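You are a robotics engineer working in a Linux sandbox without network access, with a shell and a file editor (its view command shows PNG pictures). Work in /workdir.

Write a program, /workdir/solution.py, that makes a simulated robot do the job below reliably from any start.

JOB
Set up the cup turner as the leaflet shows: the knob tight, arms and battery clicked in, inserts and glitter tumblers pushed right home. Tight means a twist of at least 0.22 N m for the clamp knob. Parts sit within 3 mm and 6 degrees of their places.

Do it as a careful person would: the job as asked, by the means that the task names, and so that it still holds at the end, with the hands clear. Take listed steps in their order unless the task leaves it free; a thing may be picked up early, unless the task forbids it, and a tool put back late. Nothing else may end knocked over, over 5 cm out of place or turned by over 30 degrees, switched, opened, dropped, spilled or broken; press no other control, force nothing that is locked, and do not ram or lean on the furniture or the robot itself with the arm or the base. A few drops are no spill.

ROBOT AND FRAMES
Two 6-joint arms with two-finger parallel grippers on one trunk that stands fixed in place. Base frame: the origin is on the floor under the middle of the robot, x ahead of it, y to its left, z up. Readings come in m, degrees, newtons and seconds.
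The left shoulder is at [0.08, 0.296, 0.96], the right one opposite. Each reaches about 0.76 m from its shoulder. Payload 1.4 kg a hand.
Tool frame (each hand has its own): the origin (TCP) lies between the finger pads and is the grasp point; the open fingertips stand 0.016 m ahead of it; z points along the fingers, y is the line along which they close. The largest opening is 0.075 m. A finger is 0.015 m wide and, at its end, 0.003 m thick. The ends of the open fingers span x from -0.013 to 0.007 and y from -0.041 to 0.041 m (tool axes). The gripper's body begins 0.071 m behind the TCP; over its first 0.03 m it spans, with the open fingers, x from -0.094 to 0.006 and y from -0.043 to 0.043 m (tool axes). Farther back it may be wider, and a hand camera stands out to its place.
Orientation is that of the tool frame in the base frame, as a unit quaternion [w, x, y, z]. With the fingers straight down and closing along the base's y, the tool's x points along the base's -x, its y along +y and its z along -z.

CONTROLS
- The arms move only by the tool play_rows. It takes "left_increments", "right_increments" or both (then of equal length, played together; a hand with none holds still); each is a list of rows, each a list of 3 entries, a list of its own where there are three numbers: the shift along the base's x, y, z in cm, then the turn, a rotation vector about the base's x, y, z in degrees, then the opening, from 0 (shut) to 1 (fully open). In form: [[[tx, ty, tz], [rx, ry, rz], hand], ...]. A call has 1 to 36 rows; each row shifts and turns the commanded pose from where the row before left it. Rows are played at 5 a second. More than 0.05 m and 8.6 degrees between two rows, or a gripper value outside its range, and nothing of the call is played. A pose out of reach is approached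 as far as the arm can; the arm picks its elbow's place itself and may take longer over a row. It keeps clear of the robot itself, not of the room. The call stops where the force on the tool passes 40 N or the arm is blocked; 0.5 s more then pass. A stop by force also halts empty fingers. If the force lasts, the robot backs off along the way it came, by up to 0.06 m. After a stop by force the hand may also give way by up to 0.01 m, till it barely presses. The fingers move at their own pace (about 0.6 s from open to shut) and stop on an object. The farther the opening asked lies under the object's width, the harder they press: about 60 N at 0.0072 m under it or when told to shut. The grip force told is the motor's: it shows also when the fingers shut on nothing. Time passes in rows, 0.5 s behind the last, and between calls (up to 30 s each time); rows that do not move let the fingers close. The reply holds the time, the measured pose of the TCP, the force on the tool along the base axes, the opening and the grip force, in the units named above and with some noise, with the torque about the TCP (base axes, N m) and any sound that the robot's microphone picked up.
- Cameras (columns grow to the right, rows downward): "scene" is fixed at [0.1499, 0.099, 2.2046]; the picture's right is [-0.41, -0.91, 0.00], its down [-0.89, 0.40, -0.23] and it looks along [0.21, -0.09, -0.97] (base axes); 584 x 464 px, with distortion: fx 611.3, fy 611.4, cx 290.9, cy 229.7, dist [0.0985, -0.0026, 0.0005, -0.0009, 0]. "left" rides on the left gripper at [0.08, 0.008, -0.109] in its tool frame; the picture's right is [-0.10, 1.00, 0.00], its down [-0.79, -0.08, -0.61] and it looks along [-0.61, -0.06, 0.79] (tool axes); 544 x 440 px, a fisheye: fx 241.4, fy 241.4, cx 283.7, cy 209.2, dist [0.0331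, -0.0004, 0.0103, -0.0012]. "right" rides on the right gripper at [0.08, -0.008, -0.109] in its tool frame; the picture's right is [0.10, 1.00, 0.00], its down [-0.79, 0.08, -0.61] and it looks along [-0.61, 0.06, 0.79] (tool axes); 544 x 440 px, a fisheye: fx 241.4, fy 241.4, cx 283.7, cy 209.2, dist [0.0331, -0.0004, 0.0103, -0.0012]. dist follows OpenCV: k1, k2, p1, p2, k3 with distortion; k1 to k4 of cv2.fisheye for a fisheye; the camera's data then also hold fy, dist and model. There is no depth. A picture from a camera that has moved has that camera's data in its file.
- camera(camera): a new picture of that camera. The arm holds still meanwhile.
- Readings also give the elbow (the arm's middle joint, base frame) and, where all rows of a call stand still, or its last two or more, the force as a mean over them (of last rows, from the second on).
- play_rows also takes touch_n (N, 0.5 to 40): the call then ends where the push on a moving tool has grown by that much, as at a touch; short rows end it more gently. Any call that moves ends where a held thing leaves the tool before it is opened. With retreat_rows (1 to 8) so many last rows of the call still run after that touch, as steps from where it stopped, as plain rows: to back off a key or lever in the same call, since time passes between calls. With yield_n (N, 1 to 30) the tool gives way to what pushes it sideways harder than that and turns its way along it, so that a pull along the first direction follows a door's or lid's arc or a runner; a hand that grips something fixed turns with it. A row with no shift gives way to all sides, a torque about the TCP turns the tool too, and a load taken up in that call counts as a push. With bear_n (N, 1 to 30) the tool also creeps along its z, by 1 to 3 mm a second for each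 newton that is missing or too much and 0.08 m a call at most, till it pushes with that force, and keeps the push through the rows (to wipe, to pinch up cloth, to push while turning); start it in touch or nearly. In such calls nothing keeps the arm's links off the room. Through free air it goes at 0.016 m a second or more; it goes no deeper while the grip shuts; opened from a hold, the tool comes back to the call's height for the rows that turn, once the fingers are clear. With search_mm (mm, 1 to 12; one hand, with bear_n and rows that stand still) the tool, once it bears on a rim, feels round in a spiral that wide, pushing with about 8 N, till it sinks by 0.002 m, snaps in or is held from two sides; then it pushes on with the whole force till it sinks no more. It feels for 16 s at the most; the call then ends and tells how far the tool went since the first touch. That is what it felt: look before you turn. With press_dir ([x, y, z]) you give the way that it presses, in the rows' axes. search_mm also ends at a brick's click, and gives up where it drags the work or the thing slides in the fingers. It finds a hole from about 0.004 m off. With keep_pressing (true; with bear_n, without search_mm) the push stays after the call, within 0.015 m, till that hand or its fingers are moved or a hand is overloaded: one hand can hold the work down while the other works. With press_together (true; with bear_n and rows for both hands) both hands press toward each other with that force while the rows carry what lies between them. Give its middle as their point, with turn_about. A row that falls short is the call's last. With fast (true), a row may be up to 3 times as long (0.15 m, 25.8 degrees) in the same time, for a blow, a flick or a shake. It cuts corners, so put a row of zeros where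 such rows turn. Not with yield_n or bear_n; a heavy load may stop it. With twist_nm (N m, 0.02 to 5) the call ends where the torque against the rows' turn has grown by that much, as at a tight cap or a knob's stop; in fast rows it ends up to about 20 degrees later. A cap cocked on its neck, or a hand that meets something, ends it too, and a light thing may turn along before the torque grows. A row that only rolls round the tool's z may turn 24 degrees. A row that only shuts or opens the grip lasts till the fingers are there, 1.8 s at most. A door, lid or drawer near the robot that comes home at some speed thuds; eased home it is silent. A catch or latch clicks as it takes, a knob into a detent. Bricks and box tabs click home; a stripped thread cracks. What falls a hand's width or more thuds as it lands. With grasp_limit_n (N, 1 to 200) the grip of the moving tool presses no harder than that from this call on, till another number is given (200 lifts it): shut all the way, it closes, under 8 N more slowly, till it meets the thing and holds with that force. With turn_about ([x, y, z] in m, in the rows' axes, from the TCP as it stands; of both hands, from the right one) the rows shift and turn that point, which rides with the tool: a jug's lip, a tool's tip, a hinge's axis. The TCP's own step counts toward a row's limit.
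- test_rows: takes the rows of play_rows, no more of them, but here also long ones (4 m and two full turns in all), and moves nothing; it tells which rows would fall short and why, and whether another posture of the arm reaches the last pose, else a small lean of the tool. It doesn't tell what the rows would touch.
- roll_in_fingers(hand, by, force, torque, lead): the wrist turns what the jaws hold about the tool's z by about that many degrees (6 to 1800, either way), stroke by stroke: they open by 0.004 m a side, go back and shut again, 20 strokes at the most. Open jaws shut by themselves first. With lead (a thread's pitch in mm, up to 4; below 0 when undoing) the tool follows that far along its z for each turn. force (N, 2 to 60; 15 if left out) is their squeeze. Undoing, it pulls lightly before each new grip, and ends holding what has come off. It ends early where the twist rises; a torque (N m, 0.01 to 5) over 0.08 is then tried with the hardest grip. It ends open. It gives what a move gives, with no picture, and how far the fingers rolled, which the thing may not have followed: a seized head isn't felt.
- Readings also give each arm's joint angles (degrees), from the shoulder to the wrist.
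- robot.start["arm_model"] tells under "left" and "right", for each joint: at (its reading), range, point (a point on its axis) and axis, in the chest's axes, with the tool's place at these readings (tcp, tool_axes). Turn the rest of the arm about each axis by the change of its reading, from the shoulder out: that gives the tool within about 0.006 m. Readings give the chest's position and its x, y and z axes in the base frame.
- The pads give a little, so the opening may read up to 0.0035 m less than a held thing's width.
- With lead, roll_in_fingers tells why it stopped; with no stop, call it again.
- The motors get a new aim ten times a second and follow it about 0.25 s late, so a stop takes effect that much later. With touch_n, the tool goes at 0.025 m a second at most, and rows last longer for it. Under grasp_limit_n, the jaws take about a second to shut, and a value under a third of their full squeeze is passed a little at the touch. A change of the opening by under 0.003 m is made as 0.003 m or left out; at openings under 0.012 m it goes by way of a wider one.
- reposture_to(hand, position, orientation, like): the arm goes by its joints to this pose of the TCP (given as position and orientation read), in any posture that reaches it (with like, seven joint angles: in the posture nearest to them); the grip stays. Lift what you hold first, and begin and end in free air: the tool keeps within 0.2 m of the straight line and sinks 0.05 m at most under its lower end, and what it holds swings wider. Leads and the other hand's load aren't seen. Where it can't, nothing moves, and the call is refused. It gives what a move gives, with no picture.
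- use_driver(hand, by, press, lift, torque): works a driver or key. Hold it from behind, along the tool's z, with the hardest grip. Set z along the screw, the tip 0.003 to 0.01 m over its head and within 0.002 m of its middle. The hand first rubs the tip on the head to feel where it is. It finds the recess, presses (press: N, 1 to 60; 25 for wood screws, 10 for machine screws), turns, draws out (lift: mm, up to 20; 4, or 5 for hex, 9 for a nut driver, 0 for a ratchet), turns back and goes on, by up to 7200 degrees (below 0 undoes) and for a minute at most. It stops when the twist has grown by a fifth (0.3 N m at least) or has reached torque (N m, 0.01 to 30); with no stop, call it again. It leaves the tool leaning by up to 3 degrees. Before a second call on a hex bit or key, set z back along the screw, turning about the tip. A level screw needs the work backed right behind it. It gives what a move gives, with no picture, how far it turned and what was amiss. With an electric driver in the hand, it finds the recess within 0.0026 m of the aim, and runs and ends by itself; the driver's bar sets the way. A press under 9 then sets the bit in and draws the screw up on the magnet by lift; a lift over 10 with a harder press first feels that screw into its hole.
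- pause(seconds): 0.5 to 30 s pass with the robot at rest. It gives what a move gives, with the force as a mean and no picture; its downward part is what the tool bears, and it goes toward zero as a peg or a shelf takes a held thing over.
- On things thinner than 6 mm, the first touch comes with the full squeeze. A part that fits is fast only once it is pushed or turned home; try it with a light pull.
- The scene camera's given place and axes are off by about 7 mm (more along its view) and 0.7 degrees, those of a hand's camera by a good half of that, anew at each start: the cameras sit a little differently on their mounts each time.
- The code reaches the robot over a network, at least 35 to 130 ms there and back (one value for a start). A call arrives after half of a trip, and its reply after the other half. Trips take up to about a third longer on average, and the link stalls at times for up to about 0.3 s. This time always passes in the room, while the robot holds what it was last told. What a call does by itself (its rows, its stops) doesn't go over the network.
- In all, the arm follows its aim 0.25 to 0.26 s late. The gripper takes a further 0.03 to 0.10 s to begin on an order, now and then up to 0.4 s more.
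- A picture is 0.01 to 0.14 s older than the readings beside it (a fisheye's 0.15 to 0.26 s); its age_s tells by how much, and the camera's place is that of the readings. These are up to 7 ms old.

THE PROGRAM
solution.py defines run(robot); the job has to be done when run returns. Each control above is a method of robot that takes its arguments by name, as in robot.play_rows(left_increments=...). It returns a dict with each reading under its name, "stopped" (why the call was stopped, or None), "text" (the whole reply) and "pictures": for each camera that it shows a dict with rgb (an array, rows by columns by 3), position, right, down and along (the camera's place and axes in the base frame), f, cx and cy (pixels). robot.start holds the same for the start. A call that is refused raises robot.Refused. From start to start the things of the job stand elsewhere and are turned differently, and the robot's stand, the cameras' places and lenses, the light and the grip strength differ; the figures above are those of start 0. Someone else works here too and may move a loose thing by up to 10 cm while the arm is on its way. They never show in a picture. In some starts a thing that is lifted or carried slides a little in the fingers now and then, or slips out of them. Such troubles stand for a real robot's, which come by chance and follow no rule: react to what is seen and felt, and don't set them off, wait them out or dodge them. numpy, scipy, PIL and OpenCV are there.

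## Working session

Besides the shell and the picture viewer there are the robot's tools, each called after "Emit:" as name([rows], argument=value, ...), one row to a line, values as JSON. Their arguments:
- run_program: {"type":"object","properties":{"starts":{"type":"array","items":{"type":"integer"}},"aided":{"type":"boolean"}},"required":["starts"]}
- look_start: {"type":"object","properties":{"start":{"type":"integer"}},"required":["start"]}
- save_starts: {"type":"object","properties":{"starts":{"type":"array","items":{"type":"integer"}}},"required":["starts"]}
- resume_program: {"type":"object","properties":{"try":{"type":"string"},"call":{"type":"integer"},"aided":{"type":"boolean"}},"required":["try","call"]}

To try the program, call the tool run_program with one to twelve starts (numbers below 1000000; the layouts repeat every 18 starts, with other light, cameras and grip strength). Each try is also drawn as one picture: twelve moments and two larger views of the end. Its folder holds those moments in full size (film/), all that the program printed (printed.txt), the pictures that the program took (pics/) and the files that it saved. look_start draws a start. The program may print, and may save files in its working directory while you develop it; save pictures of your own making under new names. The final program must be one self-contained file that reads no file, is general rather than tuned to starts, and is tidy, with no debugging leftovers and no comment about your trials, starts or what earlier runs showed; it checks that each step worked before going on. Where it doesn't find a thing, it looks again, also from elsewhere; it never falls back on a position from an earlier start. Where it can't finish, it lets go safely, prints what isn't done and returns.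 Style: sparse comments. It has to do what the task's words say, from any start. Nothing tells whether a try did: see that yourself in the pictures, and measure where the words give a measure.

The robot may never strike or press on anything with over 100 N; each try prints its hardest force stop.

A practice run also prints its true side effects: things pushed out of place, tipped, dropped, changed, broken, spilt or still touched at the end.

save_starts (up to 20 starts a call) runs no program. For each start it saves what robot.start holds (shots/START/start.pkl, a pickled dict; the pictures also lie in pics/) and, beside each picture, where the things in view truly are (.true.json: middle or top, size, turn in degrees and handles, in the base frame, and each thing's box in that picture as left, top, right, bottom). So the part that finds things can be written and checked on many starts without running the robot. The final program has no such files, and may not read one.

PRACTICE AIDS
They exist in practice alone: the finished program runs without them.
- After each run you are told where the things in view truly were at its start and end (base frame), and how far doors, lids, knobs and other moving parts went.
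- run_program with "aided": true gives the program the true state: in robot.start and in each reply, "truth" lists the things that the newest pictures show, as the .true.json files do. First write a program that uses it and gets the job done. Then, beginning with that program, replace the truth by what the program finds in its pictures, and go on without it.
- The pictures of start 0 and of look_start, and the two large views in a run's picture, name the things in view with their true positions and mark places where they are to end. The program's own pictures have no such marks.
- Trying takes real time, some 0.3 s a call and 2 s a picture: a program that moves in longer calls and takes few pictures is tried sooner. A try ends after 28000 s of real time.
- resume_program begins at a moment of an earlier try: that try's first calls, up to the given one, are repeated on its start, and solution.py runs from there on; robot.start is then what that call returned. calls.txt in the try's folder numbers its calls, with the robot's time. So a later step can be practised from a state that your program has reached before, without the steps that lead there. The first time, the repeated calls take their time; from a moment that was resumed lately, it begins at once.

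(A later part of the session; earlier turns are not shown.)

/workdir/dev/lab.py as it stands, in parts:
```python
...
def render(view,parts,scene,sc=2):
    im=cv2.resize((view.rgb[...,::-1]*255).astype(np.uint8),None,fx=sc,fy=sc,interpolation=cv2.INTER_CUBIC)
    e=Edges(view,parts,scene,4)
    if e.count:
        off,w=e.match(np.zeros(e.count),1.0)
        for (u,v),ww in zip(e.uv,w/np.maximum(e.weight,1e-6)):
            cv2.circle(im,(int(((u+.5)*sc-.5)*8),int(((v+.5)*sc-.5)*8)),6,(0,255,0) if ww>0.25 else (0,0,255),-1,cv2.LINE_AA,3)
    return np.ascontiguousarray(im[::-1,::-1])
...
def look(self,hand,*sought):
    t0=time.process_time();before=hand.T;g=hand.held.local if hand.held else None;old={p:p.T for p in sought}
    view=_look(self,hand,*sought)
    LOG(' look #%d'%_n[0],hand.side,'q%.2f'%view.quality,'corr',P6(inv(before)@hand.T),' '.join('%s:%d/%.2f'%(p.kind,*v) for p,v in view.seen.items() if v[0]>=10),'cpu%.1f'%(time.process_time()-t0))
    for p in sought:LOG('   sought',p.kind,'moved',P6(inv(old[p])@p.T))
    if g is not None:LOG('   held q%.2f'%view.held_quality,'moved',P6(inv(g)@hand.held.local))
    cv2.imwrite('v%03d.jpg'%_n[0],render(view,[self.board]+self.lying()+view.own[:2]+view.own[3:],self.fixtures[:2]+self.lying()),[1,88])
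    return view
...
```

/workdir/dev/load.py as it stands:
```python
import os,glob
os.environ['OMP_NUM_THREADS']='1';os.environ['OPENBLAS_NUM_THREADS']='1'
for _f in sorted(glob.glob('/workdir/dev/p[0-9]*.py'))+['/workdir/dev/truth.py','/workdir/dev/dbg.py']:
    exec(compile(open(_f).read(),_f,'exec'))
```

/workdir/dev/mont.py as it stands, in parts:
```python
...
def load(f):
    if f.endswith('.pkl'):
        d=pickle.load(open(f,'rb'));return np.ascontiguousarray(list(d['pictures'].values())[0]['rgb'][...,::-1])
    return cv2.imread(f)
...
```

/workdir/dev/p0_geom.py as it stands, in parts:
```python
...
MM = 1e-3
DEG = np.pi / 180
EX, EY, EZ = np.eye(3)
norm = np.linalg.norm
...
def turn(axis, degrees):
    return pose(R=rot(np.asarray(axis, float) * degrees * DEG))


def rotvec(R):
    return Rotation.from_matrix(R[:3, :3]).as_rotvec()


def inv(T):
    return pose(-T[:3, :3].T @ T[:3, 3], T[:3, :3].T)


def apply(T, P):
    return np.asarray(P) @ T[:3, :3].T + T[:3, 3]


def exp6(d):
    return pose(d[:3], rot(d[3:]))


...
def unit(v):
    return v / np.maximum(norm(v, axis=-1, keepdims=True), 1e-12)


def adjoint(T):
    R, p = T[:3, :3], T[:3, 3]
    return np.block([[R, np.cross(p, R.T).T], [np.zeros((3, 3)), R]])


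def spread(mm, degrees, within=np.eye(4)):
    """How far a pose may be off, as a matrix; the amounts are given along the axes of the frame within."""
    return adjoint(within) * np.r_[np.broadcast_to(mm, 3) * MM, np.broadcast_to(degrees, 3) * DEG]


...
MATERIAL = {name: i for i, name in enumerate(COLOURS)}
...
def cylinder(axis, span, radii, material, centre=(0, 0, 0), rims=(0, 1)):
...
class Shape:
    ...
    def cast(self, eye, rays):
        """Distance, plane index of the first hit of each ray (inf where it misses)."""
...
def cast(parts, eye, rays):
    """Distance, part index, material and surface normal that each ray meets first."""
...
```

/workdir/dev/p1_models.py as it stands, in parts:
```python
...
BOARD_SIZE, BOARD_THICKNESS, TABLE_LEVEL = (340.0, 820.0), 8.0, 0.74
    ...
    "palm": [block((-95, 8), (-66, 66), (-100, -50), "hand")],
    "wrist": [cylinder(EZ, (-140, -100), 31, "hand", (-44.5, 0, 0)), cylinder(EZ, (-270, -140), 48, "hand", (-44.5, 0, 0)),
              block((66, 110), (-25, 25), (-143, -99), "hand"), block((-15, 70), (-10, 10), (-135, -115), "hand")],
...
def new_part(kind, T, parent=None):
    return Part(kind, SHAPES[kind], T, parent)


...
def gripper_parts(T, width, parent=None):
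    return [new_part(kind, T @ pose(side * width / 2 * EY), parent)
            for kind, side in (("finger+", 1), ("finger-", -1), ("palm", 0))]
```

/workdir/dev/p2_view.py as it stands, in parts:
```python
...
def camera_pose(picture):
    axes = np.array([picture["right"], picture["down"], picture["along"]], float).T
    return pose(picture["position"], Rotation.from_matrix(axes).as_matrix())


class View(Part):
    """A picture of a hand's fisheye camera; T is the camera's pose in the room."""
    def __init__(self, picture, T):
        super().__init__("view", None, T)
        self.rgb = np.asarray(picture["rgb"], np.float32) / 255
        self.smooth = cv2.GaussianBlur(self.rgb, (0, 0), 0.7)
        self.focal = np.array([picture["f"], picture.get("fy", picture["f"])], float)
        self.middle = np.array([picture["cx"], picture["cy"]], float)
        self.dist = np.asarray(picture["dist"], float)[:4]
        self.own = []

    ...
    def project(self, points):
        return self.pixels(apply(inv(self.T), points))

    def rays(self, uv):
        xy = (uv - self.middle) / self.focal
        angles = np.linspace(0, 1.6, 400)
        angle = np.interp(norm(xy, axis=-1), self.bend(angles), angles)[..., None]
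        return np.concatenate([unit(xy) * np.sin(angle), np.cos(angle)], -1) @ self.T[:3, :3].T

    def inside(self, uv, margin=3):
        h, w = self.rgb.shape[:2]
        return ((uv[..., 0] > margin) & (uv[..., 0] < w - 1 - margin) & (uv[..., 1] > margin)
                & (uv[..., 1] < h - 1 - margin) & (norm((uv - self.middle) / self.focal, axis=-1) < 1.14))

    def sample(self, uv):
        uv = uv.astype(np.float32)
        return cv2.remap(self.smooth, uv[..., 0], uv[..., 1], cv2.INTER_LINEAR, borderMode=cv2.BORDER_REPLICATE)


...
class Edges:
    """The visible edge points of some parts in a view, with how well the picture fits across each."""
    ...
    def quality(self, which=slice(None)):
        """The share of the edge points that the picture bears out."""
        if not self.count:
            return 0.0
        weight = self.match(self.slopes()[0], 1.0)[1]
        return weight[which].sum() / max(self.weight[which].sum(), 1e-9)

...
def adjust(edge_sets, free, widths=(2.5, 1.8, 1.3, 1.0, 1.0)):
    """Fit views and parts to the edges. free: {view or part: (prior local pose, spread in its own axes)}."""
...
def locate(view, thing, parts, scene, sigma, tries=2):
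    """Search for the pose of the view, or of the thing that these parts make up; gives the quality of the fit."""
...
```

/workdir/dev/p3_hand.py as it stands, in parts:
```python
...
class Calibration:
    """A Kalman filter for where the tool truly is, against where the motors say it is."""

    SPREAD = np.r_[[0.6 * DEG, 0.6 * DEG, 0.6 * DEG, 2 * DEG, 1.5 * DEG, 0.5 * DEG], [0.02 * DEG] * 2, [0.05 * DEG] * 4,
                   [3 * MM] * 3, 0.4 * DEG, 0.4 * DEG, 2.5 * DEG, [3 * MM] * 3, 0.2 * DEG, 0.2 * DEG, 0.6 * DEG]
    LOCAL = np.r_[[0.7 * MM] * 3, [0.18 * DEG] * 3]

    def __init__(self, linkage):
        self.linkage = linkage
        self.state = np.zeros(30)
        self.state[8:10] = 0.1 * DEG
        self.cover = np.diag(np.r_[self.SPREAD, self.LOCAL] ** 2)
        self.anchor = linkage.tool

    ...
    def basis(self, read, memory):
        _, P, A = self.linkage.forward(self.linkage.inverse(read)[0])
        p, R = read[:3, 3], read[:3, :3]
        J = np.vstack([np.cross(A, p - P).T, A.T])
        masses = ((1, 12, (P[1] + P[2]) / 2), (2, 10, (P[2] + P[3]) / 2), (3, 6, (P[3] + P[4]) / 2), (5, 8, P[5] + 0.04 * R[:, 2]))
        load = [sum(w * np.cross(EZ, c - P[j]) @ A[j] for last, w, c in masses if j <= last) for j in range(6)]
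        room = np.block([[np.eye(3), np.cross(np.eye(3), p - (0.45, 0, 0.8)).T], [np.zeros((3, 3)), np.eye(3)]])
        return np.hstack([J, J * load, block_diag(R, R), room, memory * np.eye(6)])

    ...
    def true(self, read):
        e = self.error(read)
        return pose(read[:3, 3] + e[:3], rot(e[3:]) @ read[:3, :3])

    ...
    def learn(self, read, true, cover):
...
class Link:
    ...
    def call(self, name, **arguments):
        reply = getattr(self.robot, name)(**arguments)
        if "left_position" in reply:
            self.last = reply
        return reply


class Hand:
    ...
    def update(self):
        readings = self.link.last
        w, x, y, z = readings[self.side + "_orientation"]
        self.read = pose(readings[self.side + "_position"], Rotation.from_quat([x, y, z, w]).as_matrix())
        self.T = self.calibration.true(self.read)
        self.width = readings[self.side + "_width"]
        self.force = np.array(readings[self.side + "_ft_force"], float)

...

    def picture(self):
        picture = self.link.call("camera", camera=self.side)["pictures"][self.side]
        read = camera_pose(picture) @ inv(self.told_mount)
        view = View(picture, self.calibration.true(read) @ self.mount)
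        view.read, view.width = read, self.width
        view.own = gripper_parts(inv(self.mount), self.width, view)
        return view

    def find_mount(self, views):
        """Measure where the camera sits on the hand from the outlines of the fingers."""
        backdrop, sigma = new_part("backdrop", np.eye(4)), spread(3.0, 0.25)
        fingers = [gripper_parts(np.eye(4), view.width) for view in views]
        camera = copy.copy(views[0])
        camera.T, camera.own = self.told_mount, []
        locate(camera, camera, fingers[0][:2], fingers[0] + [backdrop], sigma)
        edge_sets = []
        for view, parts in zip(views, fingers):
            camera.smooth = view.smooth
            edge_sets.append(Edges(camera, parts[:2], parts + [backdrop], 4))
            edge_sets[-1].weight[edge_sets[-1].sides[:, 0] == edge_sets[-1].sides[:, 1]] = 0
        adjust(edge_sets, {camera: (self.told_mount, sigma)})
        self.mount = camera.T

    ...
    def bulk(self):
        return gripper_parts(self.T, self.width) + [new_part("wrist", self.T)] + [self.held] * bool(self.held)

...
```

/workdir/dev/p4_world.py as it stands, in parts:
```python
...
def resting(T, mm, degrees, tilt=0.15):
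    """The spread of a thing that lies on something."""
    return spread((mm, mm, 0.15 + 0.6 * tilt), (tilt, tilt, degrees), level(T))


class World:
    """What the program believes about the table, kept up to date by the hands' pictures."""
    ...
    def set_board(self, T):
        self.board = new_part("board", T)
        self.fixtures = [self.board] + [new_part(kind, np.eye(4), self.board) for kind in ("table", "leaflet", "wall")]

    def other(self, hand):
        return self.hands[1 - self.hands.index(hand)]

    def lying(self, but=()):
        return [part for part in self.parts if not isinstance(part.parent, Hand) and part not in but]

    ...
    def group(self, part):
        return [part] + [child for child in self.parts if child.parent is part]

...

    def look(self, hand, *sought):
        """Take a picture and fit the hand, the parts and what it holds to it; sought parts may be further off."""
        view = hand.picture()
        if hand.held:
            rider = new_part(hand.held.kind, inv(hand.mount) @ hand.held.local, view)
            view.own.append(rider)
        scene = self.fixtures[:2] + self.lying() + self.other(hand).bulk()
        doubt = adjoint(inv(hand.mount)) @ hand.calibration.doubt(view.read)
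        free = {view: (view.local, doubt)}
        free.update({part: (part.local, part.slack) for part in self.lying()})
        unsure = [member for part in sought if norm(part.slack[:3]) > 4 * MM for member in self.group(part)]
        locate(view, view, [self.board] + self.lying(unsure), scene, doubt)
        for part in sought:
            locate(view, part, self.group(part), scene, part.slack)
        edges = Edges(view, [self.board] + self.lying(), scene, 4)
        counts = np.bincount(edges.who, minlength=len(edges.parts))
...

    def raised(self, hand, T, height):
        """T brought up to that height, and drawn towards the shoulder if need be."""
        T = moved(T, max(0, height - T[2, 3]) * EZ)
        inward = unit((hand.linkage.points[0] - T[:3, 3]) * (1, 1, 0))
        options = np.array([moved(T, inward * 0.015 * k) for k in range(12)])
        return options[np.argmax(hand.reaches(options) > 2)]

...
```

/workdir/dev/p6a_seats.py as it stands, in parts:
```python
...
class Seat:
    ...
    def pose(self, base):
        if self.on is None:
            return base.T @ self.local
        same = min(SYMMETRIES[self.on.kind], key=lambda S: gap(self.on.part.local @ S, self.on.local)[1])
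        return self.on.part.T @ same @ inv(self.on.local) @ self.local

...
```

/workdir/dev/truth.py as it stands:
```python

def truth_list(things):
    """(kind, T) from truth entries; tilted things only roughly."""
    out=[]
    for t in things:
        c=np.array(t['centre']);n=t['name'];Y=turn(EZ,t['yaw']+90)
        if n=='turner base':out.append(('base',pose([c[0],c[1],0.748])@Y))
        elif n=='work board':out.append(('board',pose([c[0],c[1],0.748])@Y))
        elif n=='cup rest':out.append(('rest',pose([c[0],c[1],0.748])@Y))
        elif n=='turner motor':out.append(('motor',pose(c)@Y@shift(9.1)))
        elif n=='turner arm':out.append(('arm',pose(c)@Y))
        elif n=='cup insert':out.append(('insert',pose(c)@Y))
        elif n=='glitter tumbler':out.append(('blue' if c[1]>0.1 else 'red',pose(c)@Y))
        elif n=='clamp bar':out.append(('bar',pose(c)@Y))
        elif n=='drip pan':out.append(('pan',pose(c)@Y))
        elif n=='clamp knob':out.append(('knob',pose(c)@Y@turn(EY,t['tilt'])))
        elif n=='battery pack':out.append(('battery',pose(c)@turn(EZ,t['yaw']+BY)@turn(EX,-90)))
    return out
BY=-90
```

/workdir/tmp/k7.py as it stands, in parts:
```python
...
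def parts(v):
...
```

View /workdir/tmp/a.png

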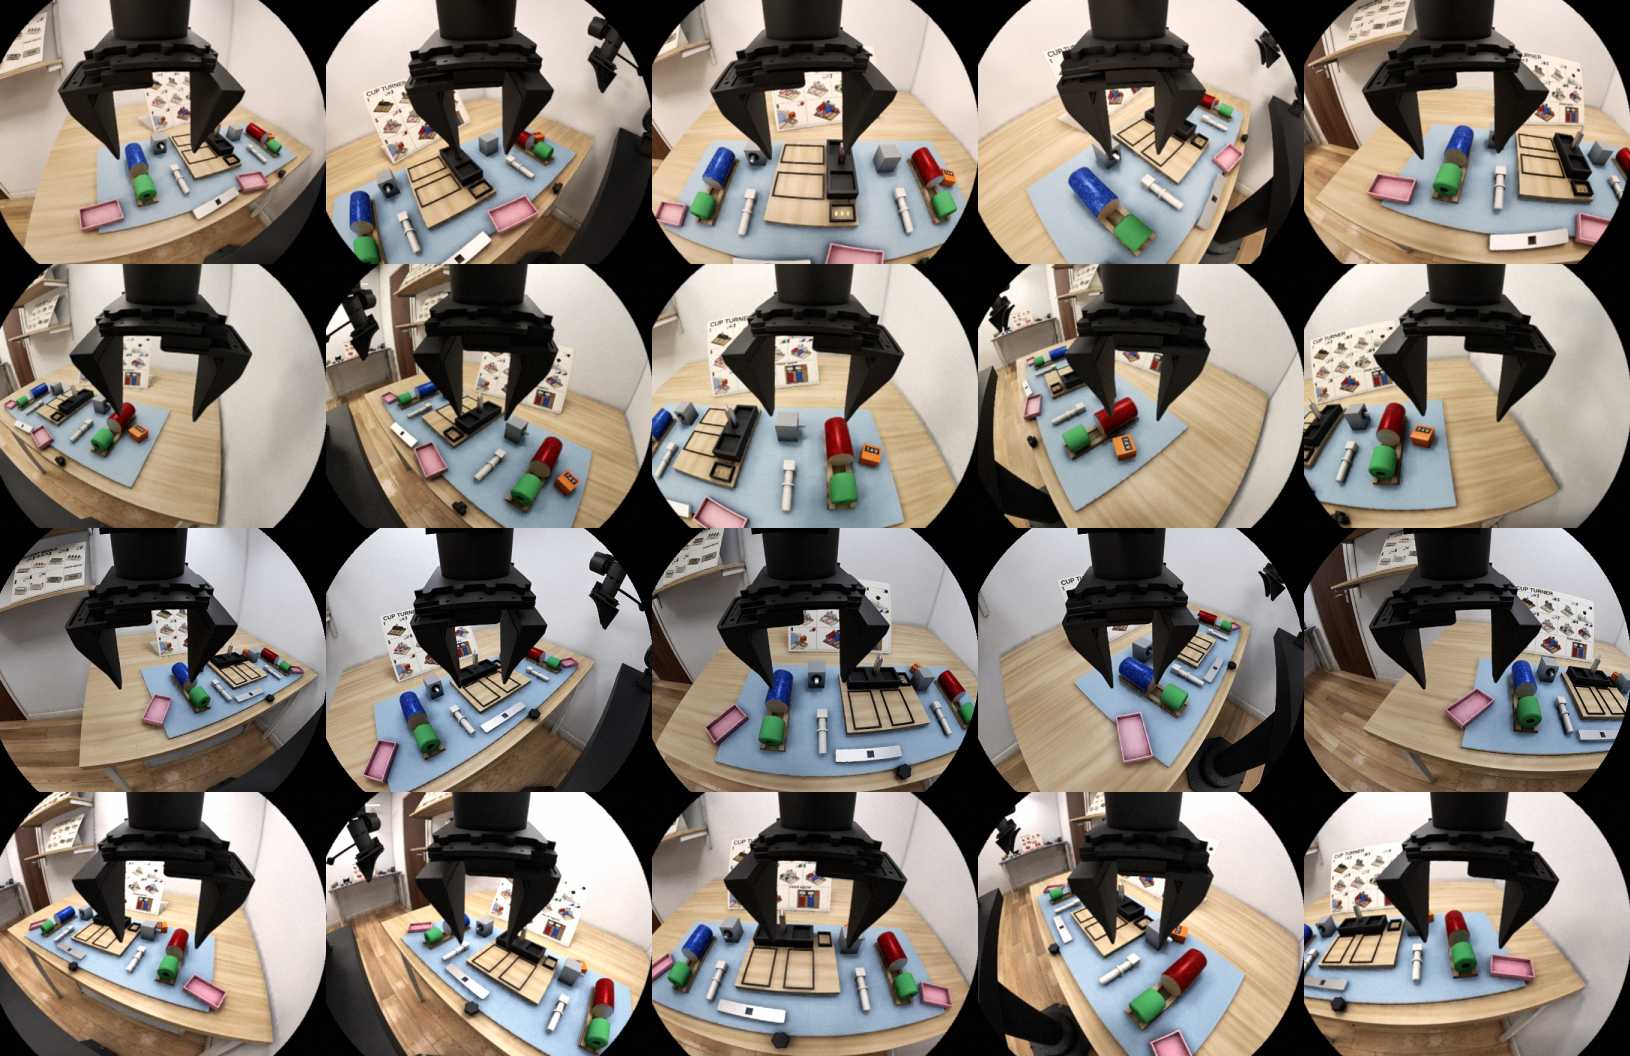

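```bash
cd /workdir; python3 - <<'E'
p='dev/p2_view.py';s=open(p).read()
s=s.replace('''        self.rgb = np.asarray(picture["rgb"], np.float32) / 255
        self.smooth = cv2.GaussianBlur(self.rgb, (0, 0), 0.7)''','''        self.smooth = cv2.GaussianBlur(np.asarray(picture["rgb"], np.float32) / 255, (0, 0), 0.7)''')
s=s.replace("h, w = self.rgb.shape[:2]","h, w = self.smooth.shape[:2]")
open(p,'w').write(s)
p='dev/p3_hand.py';s=open(p).read()
a=s.index('    def picture(self)');b=s.index('    def find_mount(')
s=s[:a]+'''    def picture(self):
        picture = self.link.call("camera", camera=self.side)["pictures"][self.side]
        view = View(picture, camera_pose(picture))
        view.hand, view.read, view.width = self, view.T @ inv(self.told_mount), self.width
        return view

    def place(self, view):
        view.T = self.calibration.true(view.read) @ self.mount
        view.own = gripper_parts(inv(self.mount), view.width, view) + [new_part("neck", inv(self.mount), view)]

'''+s[b:]
s=s.replace("[3 * MM] * 3, 0.2 * DEG, 0.2 * DEG, 0.6 * DEG]","15 * MM, 15 * MM, 3 * MM, 0.2 * DEG, 0.2 * DEG, 1.5 * DEG]")
s=s.replace("p - (0.45, 0, 0.8)","p - self.PIVOT")
s=s.replace("    LOCAL = np.r_","    ROOM, PIVOT = slice(18, 24), np.array([0.45, 0, 0.8])\n    LOCAL = np.r_")
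open(p,'w').write(s)
p='dev/p1_models.py';s=open(p).read()
s=s.replace('''    "wrist": [''','''    "neck": [cylinder(EZ, (-200, -100), 33, "hand", (-44.5, 0, 0))],
    "wrist": [''')
open(p,'w').write(s)
p='dev/p4_world.py';s=open(p).read()
s=s.replace('''    def look(self, hand, *sought):
        """Take a picture and fit the hand, the parts and what it holds to it; sought parts may be further off."""
        view = hand.picture()
''','''    def look(self, hand, *sought):
        return self.register(hand.picture(), *sought)

    def register(self, view, *sought):
        """Fit the hand, the parts and what it holds to a picture; sought parts may be further off."""
        hand = view.hand
        hand.place(view)
''')
open(p,'w').write(s)
for p in('dev/dbg.py','dev/lab.py'):
    s=open(p).read().replace('view.rgb','view.smooth');open(p,'w').write(s)
E
cat >> dev/dbg.py <<'E'
SURV=[108,111,113,114,115,116,117,118,119,121,122,125]
class Rec:
    def __init__(s,k):s.D,s.start=pickle.load(open(f'/workdir/runs/027_start{k}/D.pkl','rb'))
    def camera(s,camera):return {'pictures':{camera:s.cur}}
def recorded(k):
    r=Rec(k);w=World(r);views=[];th={}
    for side,rd,pic,tr in r.D:
        h=w.hands[side=='right'];w.link.last=rd;h.update();r.cur=pic;views.append(h.picture())
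        for t in tr:th.setdefault((t['name'],tuple(np.round(t['centre'],2))),t)
    for h,sg in zip(w.hands,(1,-1)):
        w.link.last=r.D[0 if sg>0 else 5][1];h.update();h.update=lambda:None
    return w,views,list(th.values())
E
cat > dev/p4b_survey.py <<'E'

def find_board(views):
    """The pose at which a rectangle of the board's size is bluest against a band round it."""
    step, top = 0.008, TABLE_LEVEL + BOARD_THICKNESS * MM
    x, y = np.meshgrid(np.arange(0.05, 0.85, step), np.arange(-0.8, 0.8, step), indexing="ij")
    grid = np.stack([x, y, np.full_like(x, top)], -1)
    total, count = np.zeros_like(x), np.ones_like(x)
    for view in views:
        uv, eye = view.project(grid), view.T[:3, 3]
        seen = view.inside(uv) & np.isinf(cast(view.own, eye, unit(grid - eye).reshape(-1, 3))[0]).reshape(x.shape)
        colour = np.log(view.sample(uv) + 0.05)
        total += seen * np.clip(colour[..., 2] - colour[..., 0], -0.4, 0.4)
        count += seen
    best = []
    for yaw in np.arange(-30, 30.1, 1.0):
        patch = np.stack(np.meshgrid(np.arange(-40, 41), np.arange(-70, 71), [0], indexing="ij"), -1)[:, :, 0] * step
        out = (np.abs(apply(turn(EZ, -yaw), patch)[..., :2]) - np.array(BOARD_SIZE) * MM / 2).max(-1)
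        kernel = np.clip(-out / step, -1, 1) * (np.abs(out) < 0.04)
        score = cv2.filter2D(total / count, -1, kernel / np.abs(kernel).sum(), borderType=cv2.BORDER_CONSTANT)
        best.append((score.max(), tuple(grid.reshape(-1, 3)[score.argmax()]), yaw))
    score, at, yaw = max(best)
    return pose(at) @ turn(EZ, yaw), score
E
git init -q 2>/dev/null; mv dev/p4_world.py dev/p4a_world.py
cat > tmp/v2.py <<'E'
exec(open('/workdir/dev/load.py').read())
np.set_printoptions(precision=2,suppress=True,linewidth=200)
def P6(T): return '[%s|%s]'%(' '.join('%.1f'%v for v in T[:3,3]*1e3),' '.join('%.1f'%v for v in rotvec(T)/DEG))
for k in map(int,sys.argv[1:]):
    w,views,th=recorded(k);t0=time.time();tl=truth_list(th);B=[T for kk,T in tl if kk=='board'][0]
    for h in w.hands:h.find_mount([v for v in views if v.hand is h])
    for v in views:v.hand.place(v)
    T,sc=find_board(views);w.set_board(T);t1=time.time()
    q=[w.register(v).quality for v in views]
    drift=np.mean([h.calibration.state[18:24] for h in w.hands],0);D=pose(Calibration.PIVOT)@exp6(-drift)@pose(-Calibration.PIVOT)
    print(k,'%.2f'%sc,P6(inv(B)@T),P6(inv(B)@D@T),np.array(q),'%.1f %.1f'%(t1-t0,time.time()-t1),[P6(inv(h.told_mount)@h.mount) for h in w.hands])
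E
(python3 tmp/v2.py 108 111 113 114 115 116 & python3 tmp/v2.py 117 118 119 121 122 125; wait)
```

```text
117 0.12 [-3.1 3.9 0.0|0.0 0.0 0.0] [-7.6 0.2 -1.5|0.0 0.2 -0.5] [0.43 0.44 0.45 0.5  0.33 0.38 0.48 0.48 0.43 0.37] 0.4 0.5 ['[0.5 -6.3 -1.8|0.3 0.1 0.2]', '[2.9 -3.1 0.5|0.0 0.2 -0.2]']
118 0.14 [5.0 0.0 0.0|0.0 0.0 1.0] [-4.4 1.5 -1.0|0.1 0.3 -0.2] [0.55 0.55 0.4  0.47 0.49 0.56 0.51 0.46 0.47 0.49] 0.4 0.7 ['[2.5 -2.8 -0.1|-0.3 0.0 -0.2]', '[-3.7 0.1 0.6|-0.0 -0.2 -0.0]']
119 0.14 [0.0 4.0 0.0|0.0 0.0 -3.0] [-6.3 -3.7 -1.1|0.0 0.2 -0.7] [0.47 0.59 0.56 0.54 0.56 0.42 0.49 0.56 0.4  0.46] 0.5 0.7 ['[-2.4 0.6 5.1|-0.2 -0.0 -0.1]', '[-2.3 0.5 -5.5|0.2 -0.1 0.0]']
121 0.14 [-18.9 -6.3 0.0|0.0 0.0 -2.0] [-9.5 0.1 -0.9|0.1 0.2 -0.1] [0.36 0.36 0.38 0.39 0.35 0.34 0.37 0.46 0.29 0.36] 0.5 0.6 ['[-0.4 -1.8 1.7|-0.2 0.1 0.3]', '[-0.6 -1.8 7.2|0.0 0.1 0.1]']
122 0.16 [-13.1 -6.8 0.0|0.0 0.0 -1.0] [-4.0 0.9 -0.6|0.0 0.2 -0.3] [0.45 0.45 0.45 0.42 0.51 0.53 0.58 0.45 0.43 0.6 ] 0.6 0.9 ['[-1.1 -0.4 5.2|0.0 0.1 -0.0]', '[-0.0 0.5 -4.6|-0.2 0.2 -0.1]']
125 0.14 [5.1 2.9 0.0|0.0 0.0 -1.0] [-7.4 -2.8 -0.0|0.0 0.2 0.1] [0.52 0.53 0.41 0.47 0.46 0.59 0.57 0.47 0.58 0.55] 0.6 0.8 ['[-0.9 1.8 -10.4|-0.3 0.2 0.2]', '[2.4 -1.8 -0.6|-0.1 0.1 0.0]']
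108 0.10 [-5.3 -8.8 0.0|0.0 0.0 1.0] [9.1 1.4 -0.4|0.1 0.1 -0.1] [0.52 0.5  0.41 0.51 0.43 0.5  0.45 0.38 0.43 0.54] 0.5 0.8 ['[-2.9 -1.1 1.3|-0.1 -0.2 0.1]', '[-2.1 2.6 4.9|-0.1 0.0 -0.1]']
111 0.15 [9.0 0.2 0.0|0.0 0.0 1.0] [-12.0 0.7 -0.5|0.1 0.3 0.5] [0.54 0.6  0.46 0.44 0.56 0.5  0.56 0.52 0.56 0.5 ] 0.5 0.9 ['[1.0 0.9 2.3|-0.4 0.1 0.2]', '[0.9 -0.5 0.9|-0.2 0.1 -0.2]']
113 0.10 [1.0 6.0 0.0|0.0 0.0 1.0] [-13.1 0.7 -1.8|-0.0 0.1 -0.2] [0.47 0.49 0.55 0.5  0.35 0.41 0.56 0.61 0.52 0.37] 0.5 0.8 ['[2.0 -2.1 -4.1|-0.2 0.1 0.3]', '[-3.3 -2.9 3.5|-0.1 0.1 -0.0]']
114 0.13 [-8.0 -0.3 0.0|0.0 0.0 2.0] [-17.3 6.1 -0.2|0.0 0.2 1.8] [0.26 0.01 0.02 0.03 0.07 0.41 0.4  0.44 0.47 0.51] 0.5 0.7 ['[1.1 -0.2 1.3|-0.0 0.2 -0.0]', '[0.4 -0.9 -1.8|0.0 -0.0 0.4]']
115 0.12 [3.3 7.9 0.0|0.0 0.0 0.0] [-7.7 7.8 -0.9|0.1 0.2 0.0] [0.47 0.52 0.48 0.5  0.49 0.38 0.45 0.42 0.32 0.11] 0.5 0.8 ['[-2.5 -0.7 9.6|-0.1 -0.0 0.0]', '[-2.8 -2.1 -0.7|-0.0 -0.0 -0.0]']
116 0.14 [-25.0 -1.4 0.0|0.0 0.0 1.0] [-0.0 3.1 -1.1|0.1 0.1 0.3] [0.38 0.46 0.58 0.51 0.38 0.4  0.53 0.61 0.48 0.42] 0.7 0.6 ['[-2.3 0.1 12.8|-0.1 0.1 0.1]', '[-0.7 1.5 1.2|-0.3 -0.3 0.2]']
```

```bash
cd /workdir; python3 - <<'E'
p='dev/p3_hand.py';s=open(p).read()
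s=s.replace("spread(3.0, 0.25)","spread((3, 3, 6), 0.25)")
open(p,'w').write(s)
p='dev/p4a_world.py';s=open(p).read()
a=s.index('    def register(self');b=s.index('    def raised(')
s=s[:a]+'''    def register(self, view, *sought):
        """Fit the hand, the parts and what it holds to a picture; sought parts may be further off."""
        hand = view.hand
        hand.place(view)
        if hand.held:
            view.own.append(new_part(hand.held.kind, inv(hand.mount) @ hand.held.local, view))
        scene = self.scenery(hand)
        doubt = adjoint(inv(hand.mount)) @ hand.calibration.doubt(view.read)
        free = {view: (view.local, doubt), **{part: (part.local, part.slack) for part in self.lying()}}
        unsure = [member for part in sought if norm(part.slack[:3]) > 4 * MM for member in self.group(part)]
        for scale in (1, 2.5):
            view.local = free[view][0]
            if locate(view, view, [self.board] + self.lying(unsure), scene, doubt * scale) > 0.4:
                free[view] = free[view][0], doubt * scale
                break
        for part in sought:
            locate(view, part, self.group(part), scene, part.slack)
        edges = Edges(view, [self.board] + self.lying(), scene, 4)
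        counts = dict(zip(edges.parts, np.bincount(edges.who, minlength=len(edges.parts))))
        free = {thing: prior for thing, prior in free.items()
                if thing is view or thing in sought or sum(counts[p] for p in self.group(thing)) >= 10}
        cover = adjust([edges], free, (2.0, 1.4, 1.0, 1.0))
        view.quality = edges.quality()
        view.seen = {part: (counts[part], edges.quality(edges.who == k)) for k, part in enumerate(edges.parts)}
        for thing, (prior, _) in free.items():
            if view.quality < 0.28 or thing is not view and view.seen[thing][1] < 0.25:
                thing.local = prior
            elif thing is view:
                carry = adjoint(hand.mount)
                hand.calibration.learn(view.read, view.T @ inv(hand.mount), carry @ cover[view] @ carry.T)
            else:
                floor = resting(thing.T, 0.4, 0.3, 0.03) if thing.parent is None else spread(0.15, 0.2)
                thing.slack = np.linalg.cholesky(cover[thing] + floor @ floor.T)
        hand.update()
        if hand.held:
            rider = view.own[-1]
            view.held_quality = locate(view, rider, [rider], scene, hand.held.slack)
            hand.held.local = hand.mount @ rider.local
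        return view

    def scenery(self, hand):
        return self.fixtures[:2] + self.lying() + self.other(hand).bulk()

'''+s[b:]
open(p,'w').write(s)
E
cat >> dev/p4b_survey.py <<'E'


def calibrate(world, views):
    """Set the board, and both hands against it, from their first pictures."""
    for hand in world.hands:
        hand.find_mount([view for view in views if view.hand is hand])
    for view in views:
        view.hand.place(view)
    world.set_board(find_board(views)[0])
    for hand in world.hands:
        own, trials = [view for view in views if view.hand is hand], []
        for first in range(len(own)):
            hand.calibration = Calibration(hand.linkage)
            trials.append((sum(world.register(view).quality for view in own[first:] + own[:first]), hand.calibration))
        hand.calibration = max(trials, key=lambda trial: trial[0])[1]
    drift = np.mean([hand.calibration.state[Calibration.ROOM] for hand in world.hands], 0) * (1, 1, 0, 0, 0, 1)
    world.board.T = pose(Calibration.PIVOT) @ exp6(-drift) @ pose(-Calibration.PIVOT) @ world.board.T
    for hand in world.hands:
        hand.calibration.state[Calibration.ROOM] -= drift
    for view in views:
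        world.register(view)
E
cat > tmp/v2.py <<'E'
exec(open('/workdir/dev/load.py').read())
np.set_printoptions(precision=2,suppress=True,linewidth=200)
def P6(T): return '[%s|%s]'%(' '.join('%.1f'%v for v in T[:3,3]*1e3),' '.join('%.1f'%v for v in rotvec(T)/DEG))
for k in map(int,sys.argv[1:]):
    w,views,th=recorded(k);t0=time.time();tl=truth_list(th);B=[T for kk,T in tl if kk=='board'][0]
    calibrate(w,views);q=[v.quality for v in views];t1=time.time()
    for kind,T in tl:
        if kind!='board':
            p=new_part(kind,w.board.T@inv(B)@T);p.slack=resting(p.T,1,1,1);w.parts.append(p)
    out=[]
    for v in views:
        w.register(v);uv=np.mgrid[2:544:4,2:440:4].reshape(2,-1).T.astype(float);uv=uv[v.inside(uv)]
        d,who,m,n=cast(w.scenery(v.hand)+v.own,v.T[:3,3],v.rays(uv));c=v.sample(uv[None])[0]
        ok=np.isfinite(d)&(d<0.5)
        for o in((1.5,0),(-1.5,0),(0,1.5),(0,-1.5)):ok&=cast(w.scenery(v.hand)+v.own,v.T[:3,3],v.rays(uv+o))[2]==m
        out.append((v.hand.side,m[ok],n[ok],c[ok]))
    pickle.dump(out,open(f'tmp/col{k}.pkl','wb'))
    print(k,P6(inv(B)@w.board.T),np.array(q),'%.2f %.1f'%(np.mean([v.quality for v in views]),t1-t0),[np.median(c[m==MATERIAL['board']],0) for s,m,n,c in out][0:10:4])
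E
(python3 tmp/v2.py 108 111 113 114 115 116 & python3 tmp/v2.py 117 118 119 121 122 125; wait) | sed 's/array//g;s/, dtype=float32//g'
```

```text
117 [-7.3 -0.2 0.0|0.0 0.0 -0.5] [0.43 0.44 0.45 0.5  0.33 0.39 0.49 0.48 0.43 0.37] 0.64 4.1 [([0.62, 0.73, 0.82]), ([0.57, 0.67, 0.77]), ([0.55, 0.63, 0.72])]
118 [-3.5 1.2 0.0|0.0 0.0 -0.2] [0.56 0.55 0.4  0.47 0.5  0.56 0.51 0.45 0.47 0.5 ] 0.64 3.5 [([0.57, 0.68, 0.77]), ([0.52, 0.62, 0.7 ]), ([0.48, 0.67, 0.82])]
119 [-5.3 -3.7 0.0|0.0 0.0 -0.7] [0.48 0.59 0.57 0.54 0.55 0.42 0.49 0.56 0.4  0.46] 0.61 3.3 [([0.62, 0.75, 0.81]), ([0.57, 0.7 , 0.77]), ([0.6 , 0.72, 0.78])]
121 [-8.9 0.5 0.0|0.0 0.0 -0.0] [0.36 0.37 0.38 0.39 0.35 0.33 0.37 0.46 0.27 0.36] 0.60 5.5 [([0.61, 0.69, 0.76]), ([0.58, 0.66, 0.73]), ([0.52, 0.62, 0.72])]
122 [-3.0 0.7 0.0|0.0 0.0 -0.4] [0.45 0.45 0.44 0.42 0.51 0.53 0.58 0.46 0.43 0.6 ] 0.64 3.1 [([0.53, 0.64, 0.73]), ([0.53, 0.64, 0.72]), ([0.59, 0.68, 0.74])]
125 [-7.2 -2.8 0.0|0.0 0.0 0.1] [0.51 0.53 0.41 0.47 0.47 0.59 0.56 0.47 0.58 0.55] 0.68 3.3 [([0.53, 0.62, 0.72]), ([0.52, 0.62, 0.72]), ([0.67, 0.76, 0.85])]
108 [9.3 1.8 0.0|0.0 0.0 -0.2] [0.52 0.49 0.41 0.5  0.43 0.51 0.44 0.38 0.43 0.54] 0.65 4.6 [([0.72, 0.83, 0.91]), ([0.68, 0.78, 0.86]), ([0.69, 0.82, 0.9 ])]
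111 [-11.0 1.3 0.0|0.0 0.0 0.6] [0.54 0.61 0.47 0.44 0.55 0.49 0.56 0.52 0.56 0.5 ] 0.66 3.5 [([0.56, 0.64, 0.73]), ([0.55, 0.63, 0.72]), ([0.68, 0.79, 0.89])]
113 [-12.6 0.9 0.0|0.0 0.0 -0.2] [0.46 0.49 0.55 0.5  0.35 0.42 0.56 0.61 0.52 0.37] 0.66 3.6 [([0.69, 0.81, 0.91]), ([0.59, 0.7 , 0.79]), ([0.6 , 0.71, 0.81])]
114 [-8.0 3.1 0.0|0.0 0.0 0.6] [0.39 0.42 0.47 0.39 0.38 0.41 0.41 0.43 0.46 0.51] 0.61 4.4 [([0.69, 0.72, 0.75]), ([0.66, 0.71, 0.75]), ([0.65, 0.71, 0.74])]
115 [-12.5 0.1 0.0|0.0 0.0 -0.5] [0.47 0.51 0.47 0.51 0.49 0.45 0.46 0.46 0.44 0.49] 0.65 3.3 [([0.7 , 0.8 , 0.89]), ([0.6 , 0.72, 0.81]), ([0.67, 0.78, 0.84])]
116 [0.4 2.8 0.0|0.0 0.0 0.2] [0.38 0.45 0.59 0.51 0.38 0.41 0.53 0.62 0.48 0.43] 0.64 3.4 [([0.58, 0.67, 0.74]), ([0.56, 0.67, 0.74]), ([0.59, 0.7 , 0.79])]
```

```bash
cd /workdir; cat > tmp/v3.py <<'E'
exec(open('/workdir/dev/load.py').read())
np.set_printoptions(precision=2,suppress=True,linewidth=200)
M=[];F=[];K=[];N=[]
for k in SURV:
    for s,m,n,c in pickle.load(open(f'tmp/col{k}.pkl','rb')):
        b=np.median(c[m==MATERIAL['board']],0);l=np.log((c+0.08)/(b+0.08))
        F.append(np.c_[l.mean(1),l[:,0]-l[:,1],l[:,2]-l[:,1]]);M.append(m);K.append(np.full(len(m),k));N.append(n)
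M,F,K,N=map(np.concatenate,(M,F,K,N));pickle.dump((M,F,K,N),open('tmp/F.pkl','wb'))
for name,i in MATERIAL.items():
    f=F[M==i]
    if len(f)>20:print('%-7s%6d'%(name,len(f)),*np.percentile(f,[7,50,93],axis=0).T,' per-start sd',np.std([np.median(F[(M==i)&(K==k)],0) for k in SURV if ((M==i)&(K==k)).any()],0))
E
python3 tmp/v3.py
```

```text
wood   129571 [-0.32 -0.06  0.07] [0.18 0.23 0.28] [-0.34 -0.28 -0.22]  per-start sd [0.02 0.02 0.03]
plate   31659 [-0.69  0.03  0.13] [0.17 0.22 0.26] [-0.32 -0.26 -0.2 ]  per-start sd [0.01 0.02 0.02]
board  172594 [-0.32 -0.    0.09] [-0.03 -0.    0.02] [-0.02  0.    0.04]  per-start sd [0. 0. 0.]
rest     7514 [-1.53 -0.85 -0.31] [0.15 0.24 0.29] [-0.37 -0.29 -0.15]  per-start sd [0.05 0.02 0.02]
black   15713 [-2.09 -1.37 -0.86] [0.08 0.14 0.24] [-0.22 -0.08 -0.02]  per-start sd [0.07 0.01 0.01]
grey     8662 [-1.28 -0.57  0.05] [-0.01  0.08  0.12] [-0.09 -0.04  0.05]  per-start sd [0.06 0.02 0.02]
white    6909 [-0.61  0.13  0.27] [0.08 0.13 0.15] [-0.13 -0.11 -0.06]  per-start sd [0.02 0.01 0.01]
metal    5099 [-1.02 -0.7  -0.3 ] [0.05 0.18 0.27] [-0.36 -0.22 -0.02]  per-start sd [0.05 0.02 0.03]
alu      5380 [-0.27  0.19  0.36] [0.09 0.13 0.16] [-0.12 -0.09 -0.05]  per-start sd [0.03 0.01 0.01]
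pink    11659 [-0.76 -0.12  0.1 ] [0.32 0.43 0.6 ] [-0.02  0.01  0.07]  per-start sd [0.04 0.04 0.01]
green   11327 [-1.21 -0.48 -0.32] [-0.6  -0.53 -0.48] [-0.61 -0.56 -0.49]  per-start sd [0.05 0.01 0.03]
bore      112 [-2.23 -1.99 -1.52] [-0.62 -0.3   0.02] [-0.65 -0.49 -0.25]  per-start sd [0.24 0.18 0.1 ]
red      7489 [-1.72 -1.43 -0.86] [1.11 1.59 1.81] [-0.11 -0.04  0.02]  per-start sd [0.03 0.02 0.01]
blue     7280 [-1.29 -0.85 -0.43] [-0.41 -0.33 -0.19] [0.48 0.68 0.78]  per-start sd [0.05 0.01 0.01]
orange   1845 [-1.37 -0.69 -0.21] [0.22 0.67 0.85] [-0.91 -0.64 -0.11]  per-start sd [0.17 0.07 0.09]
hand   457776 [-2.   -1.27  0.24] [0.1  0.15 0.2 ] [-0.17 -0.1  -0.06]  per-start sd [0.04 0.01 0.01]
```

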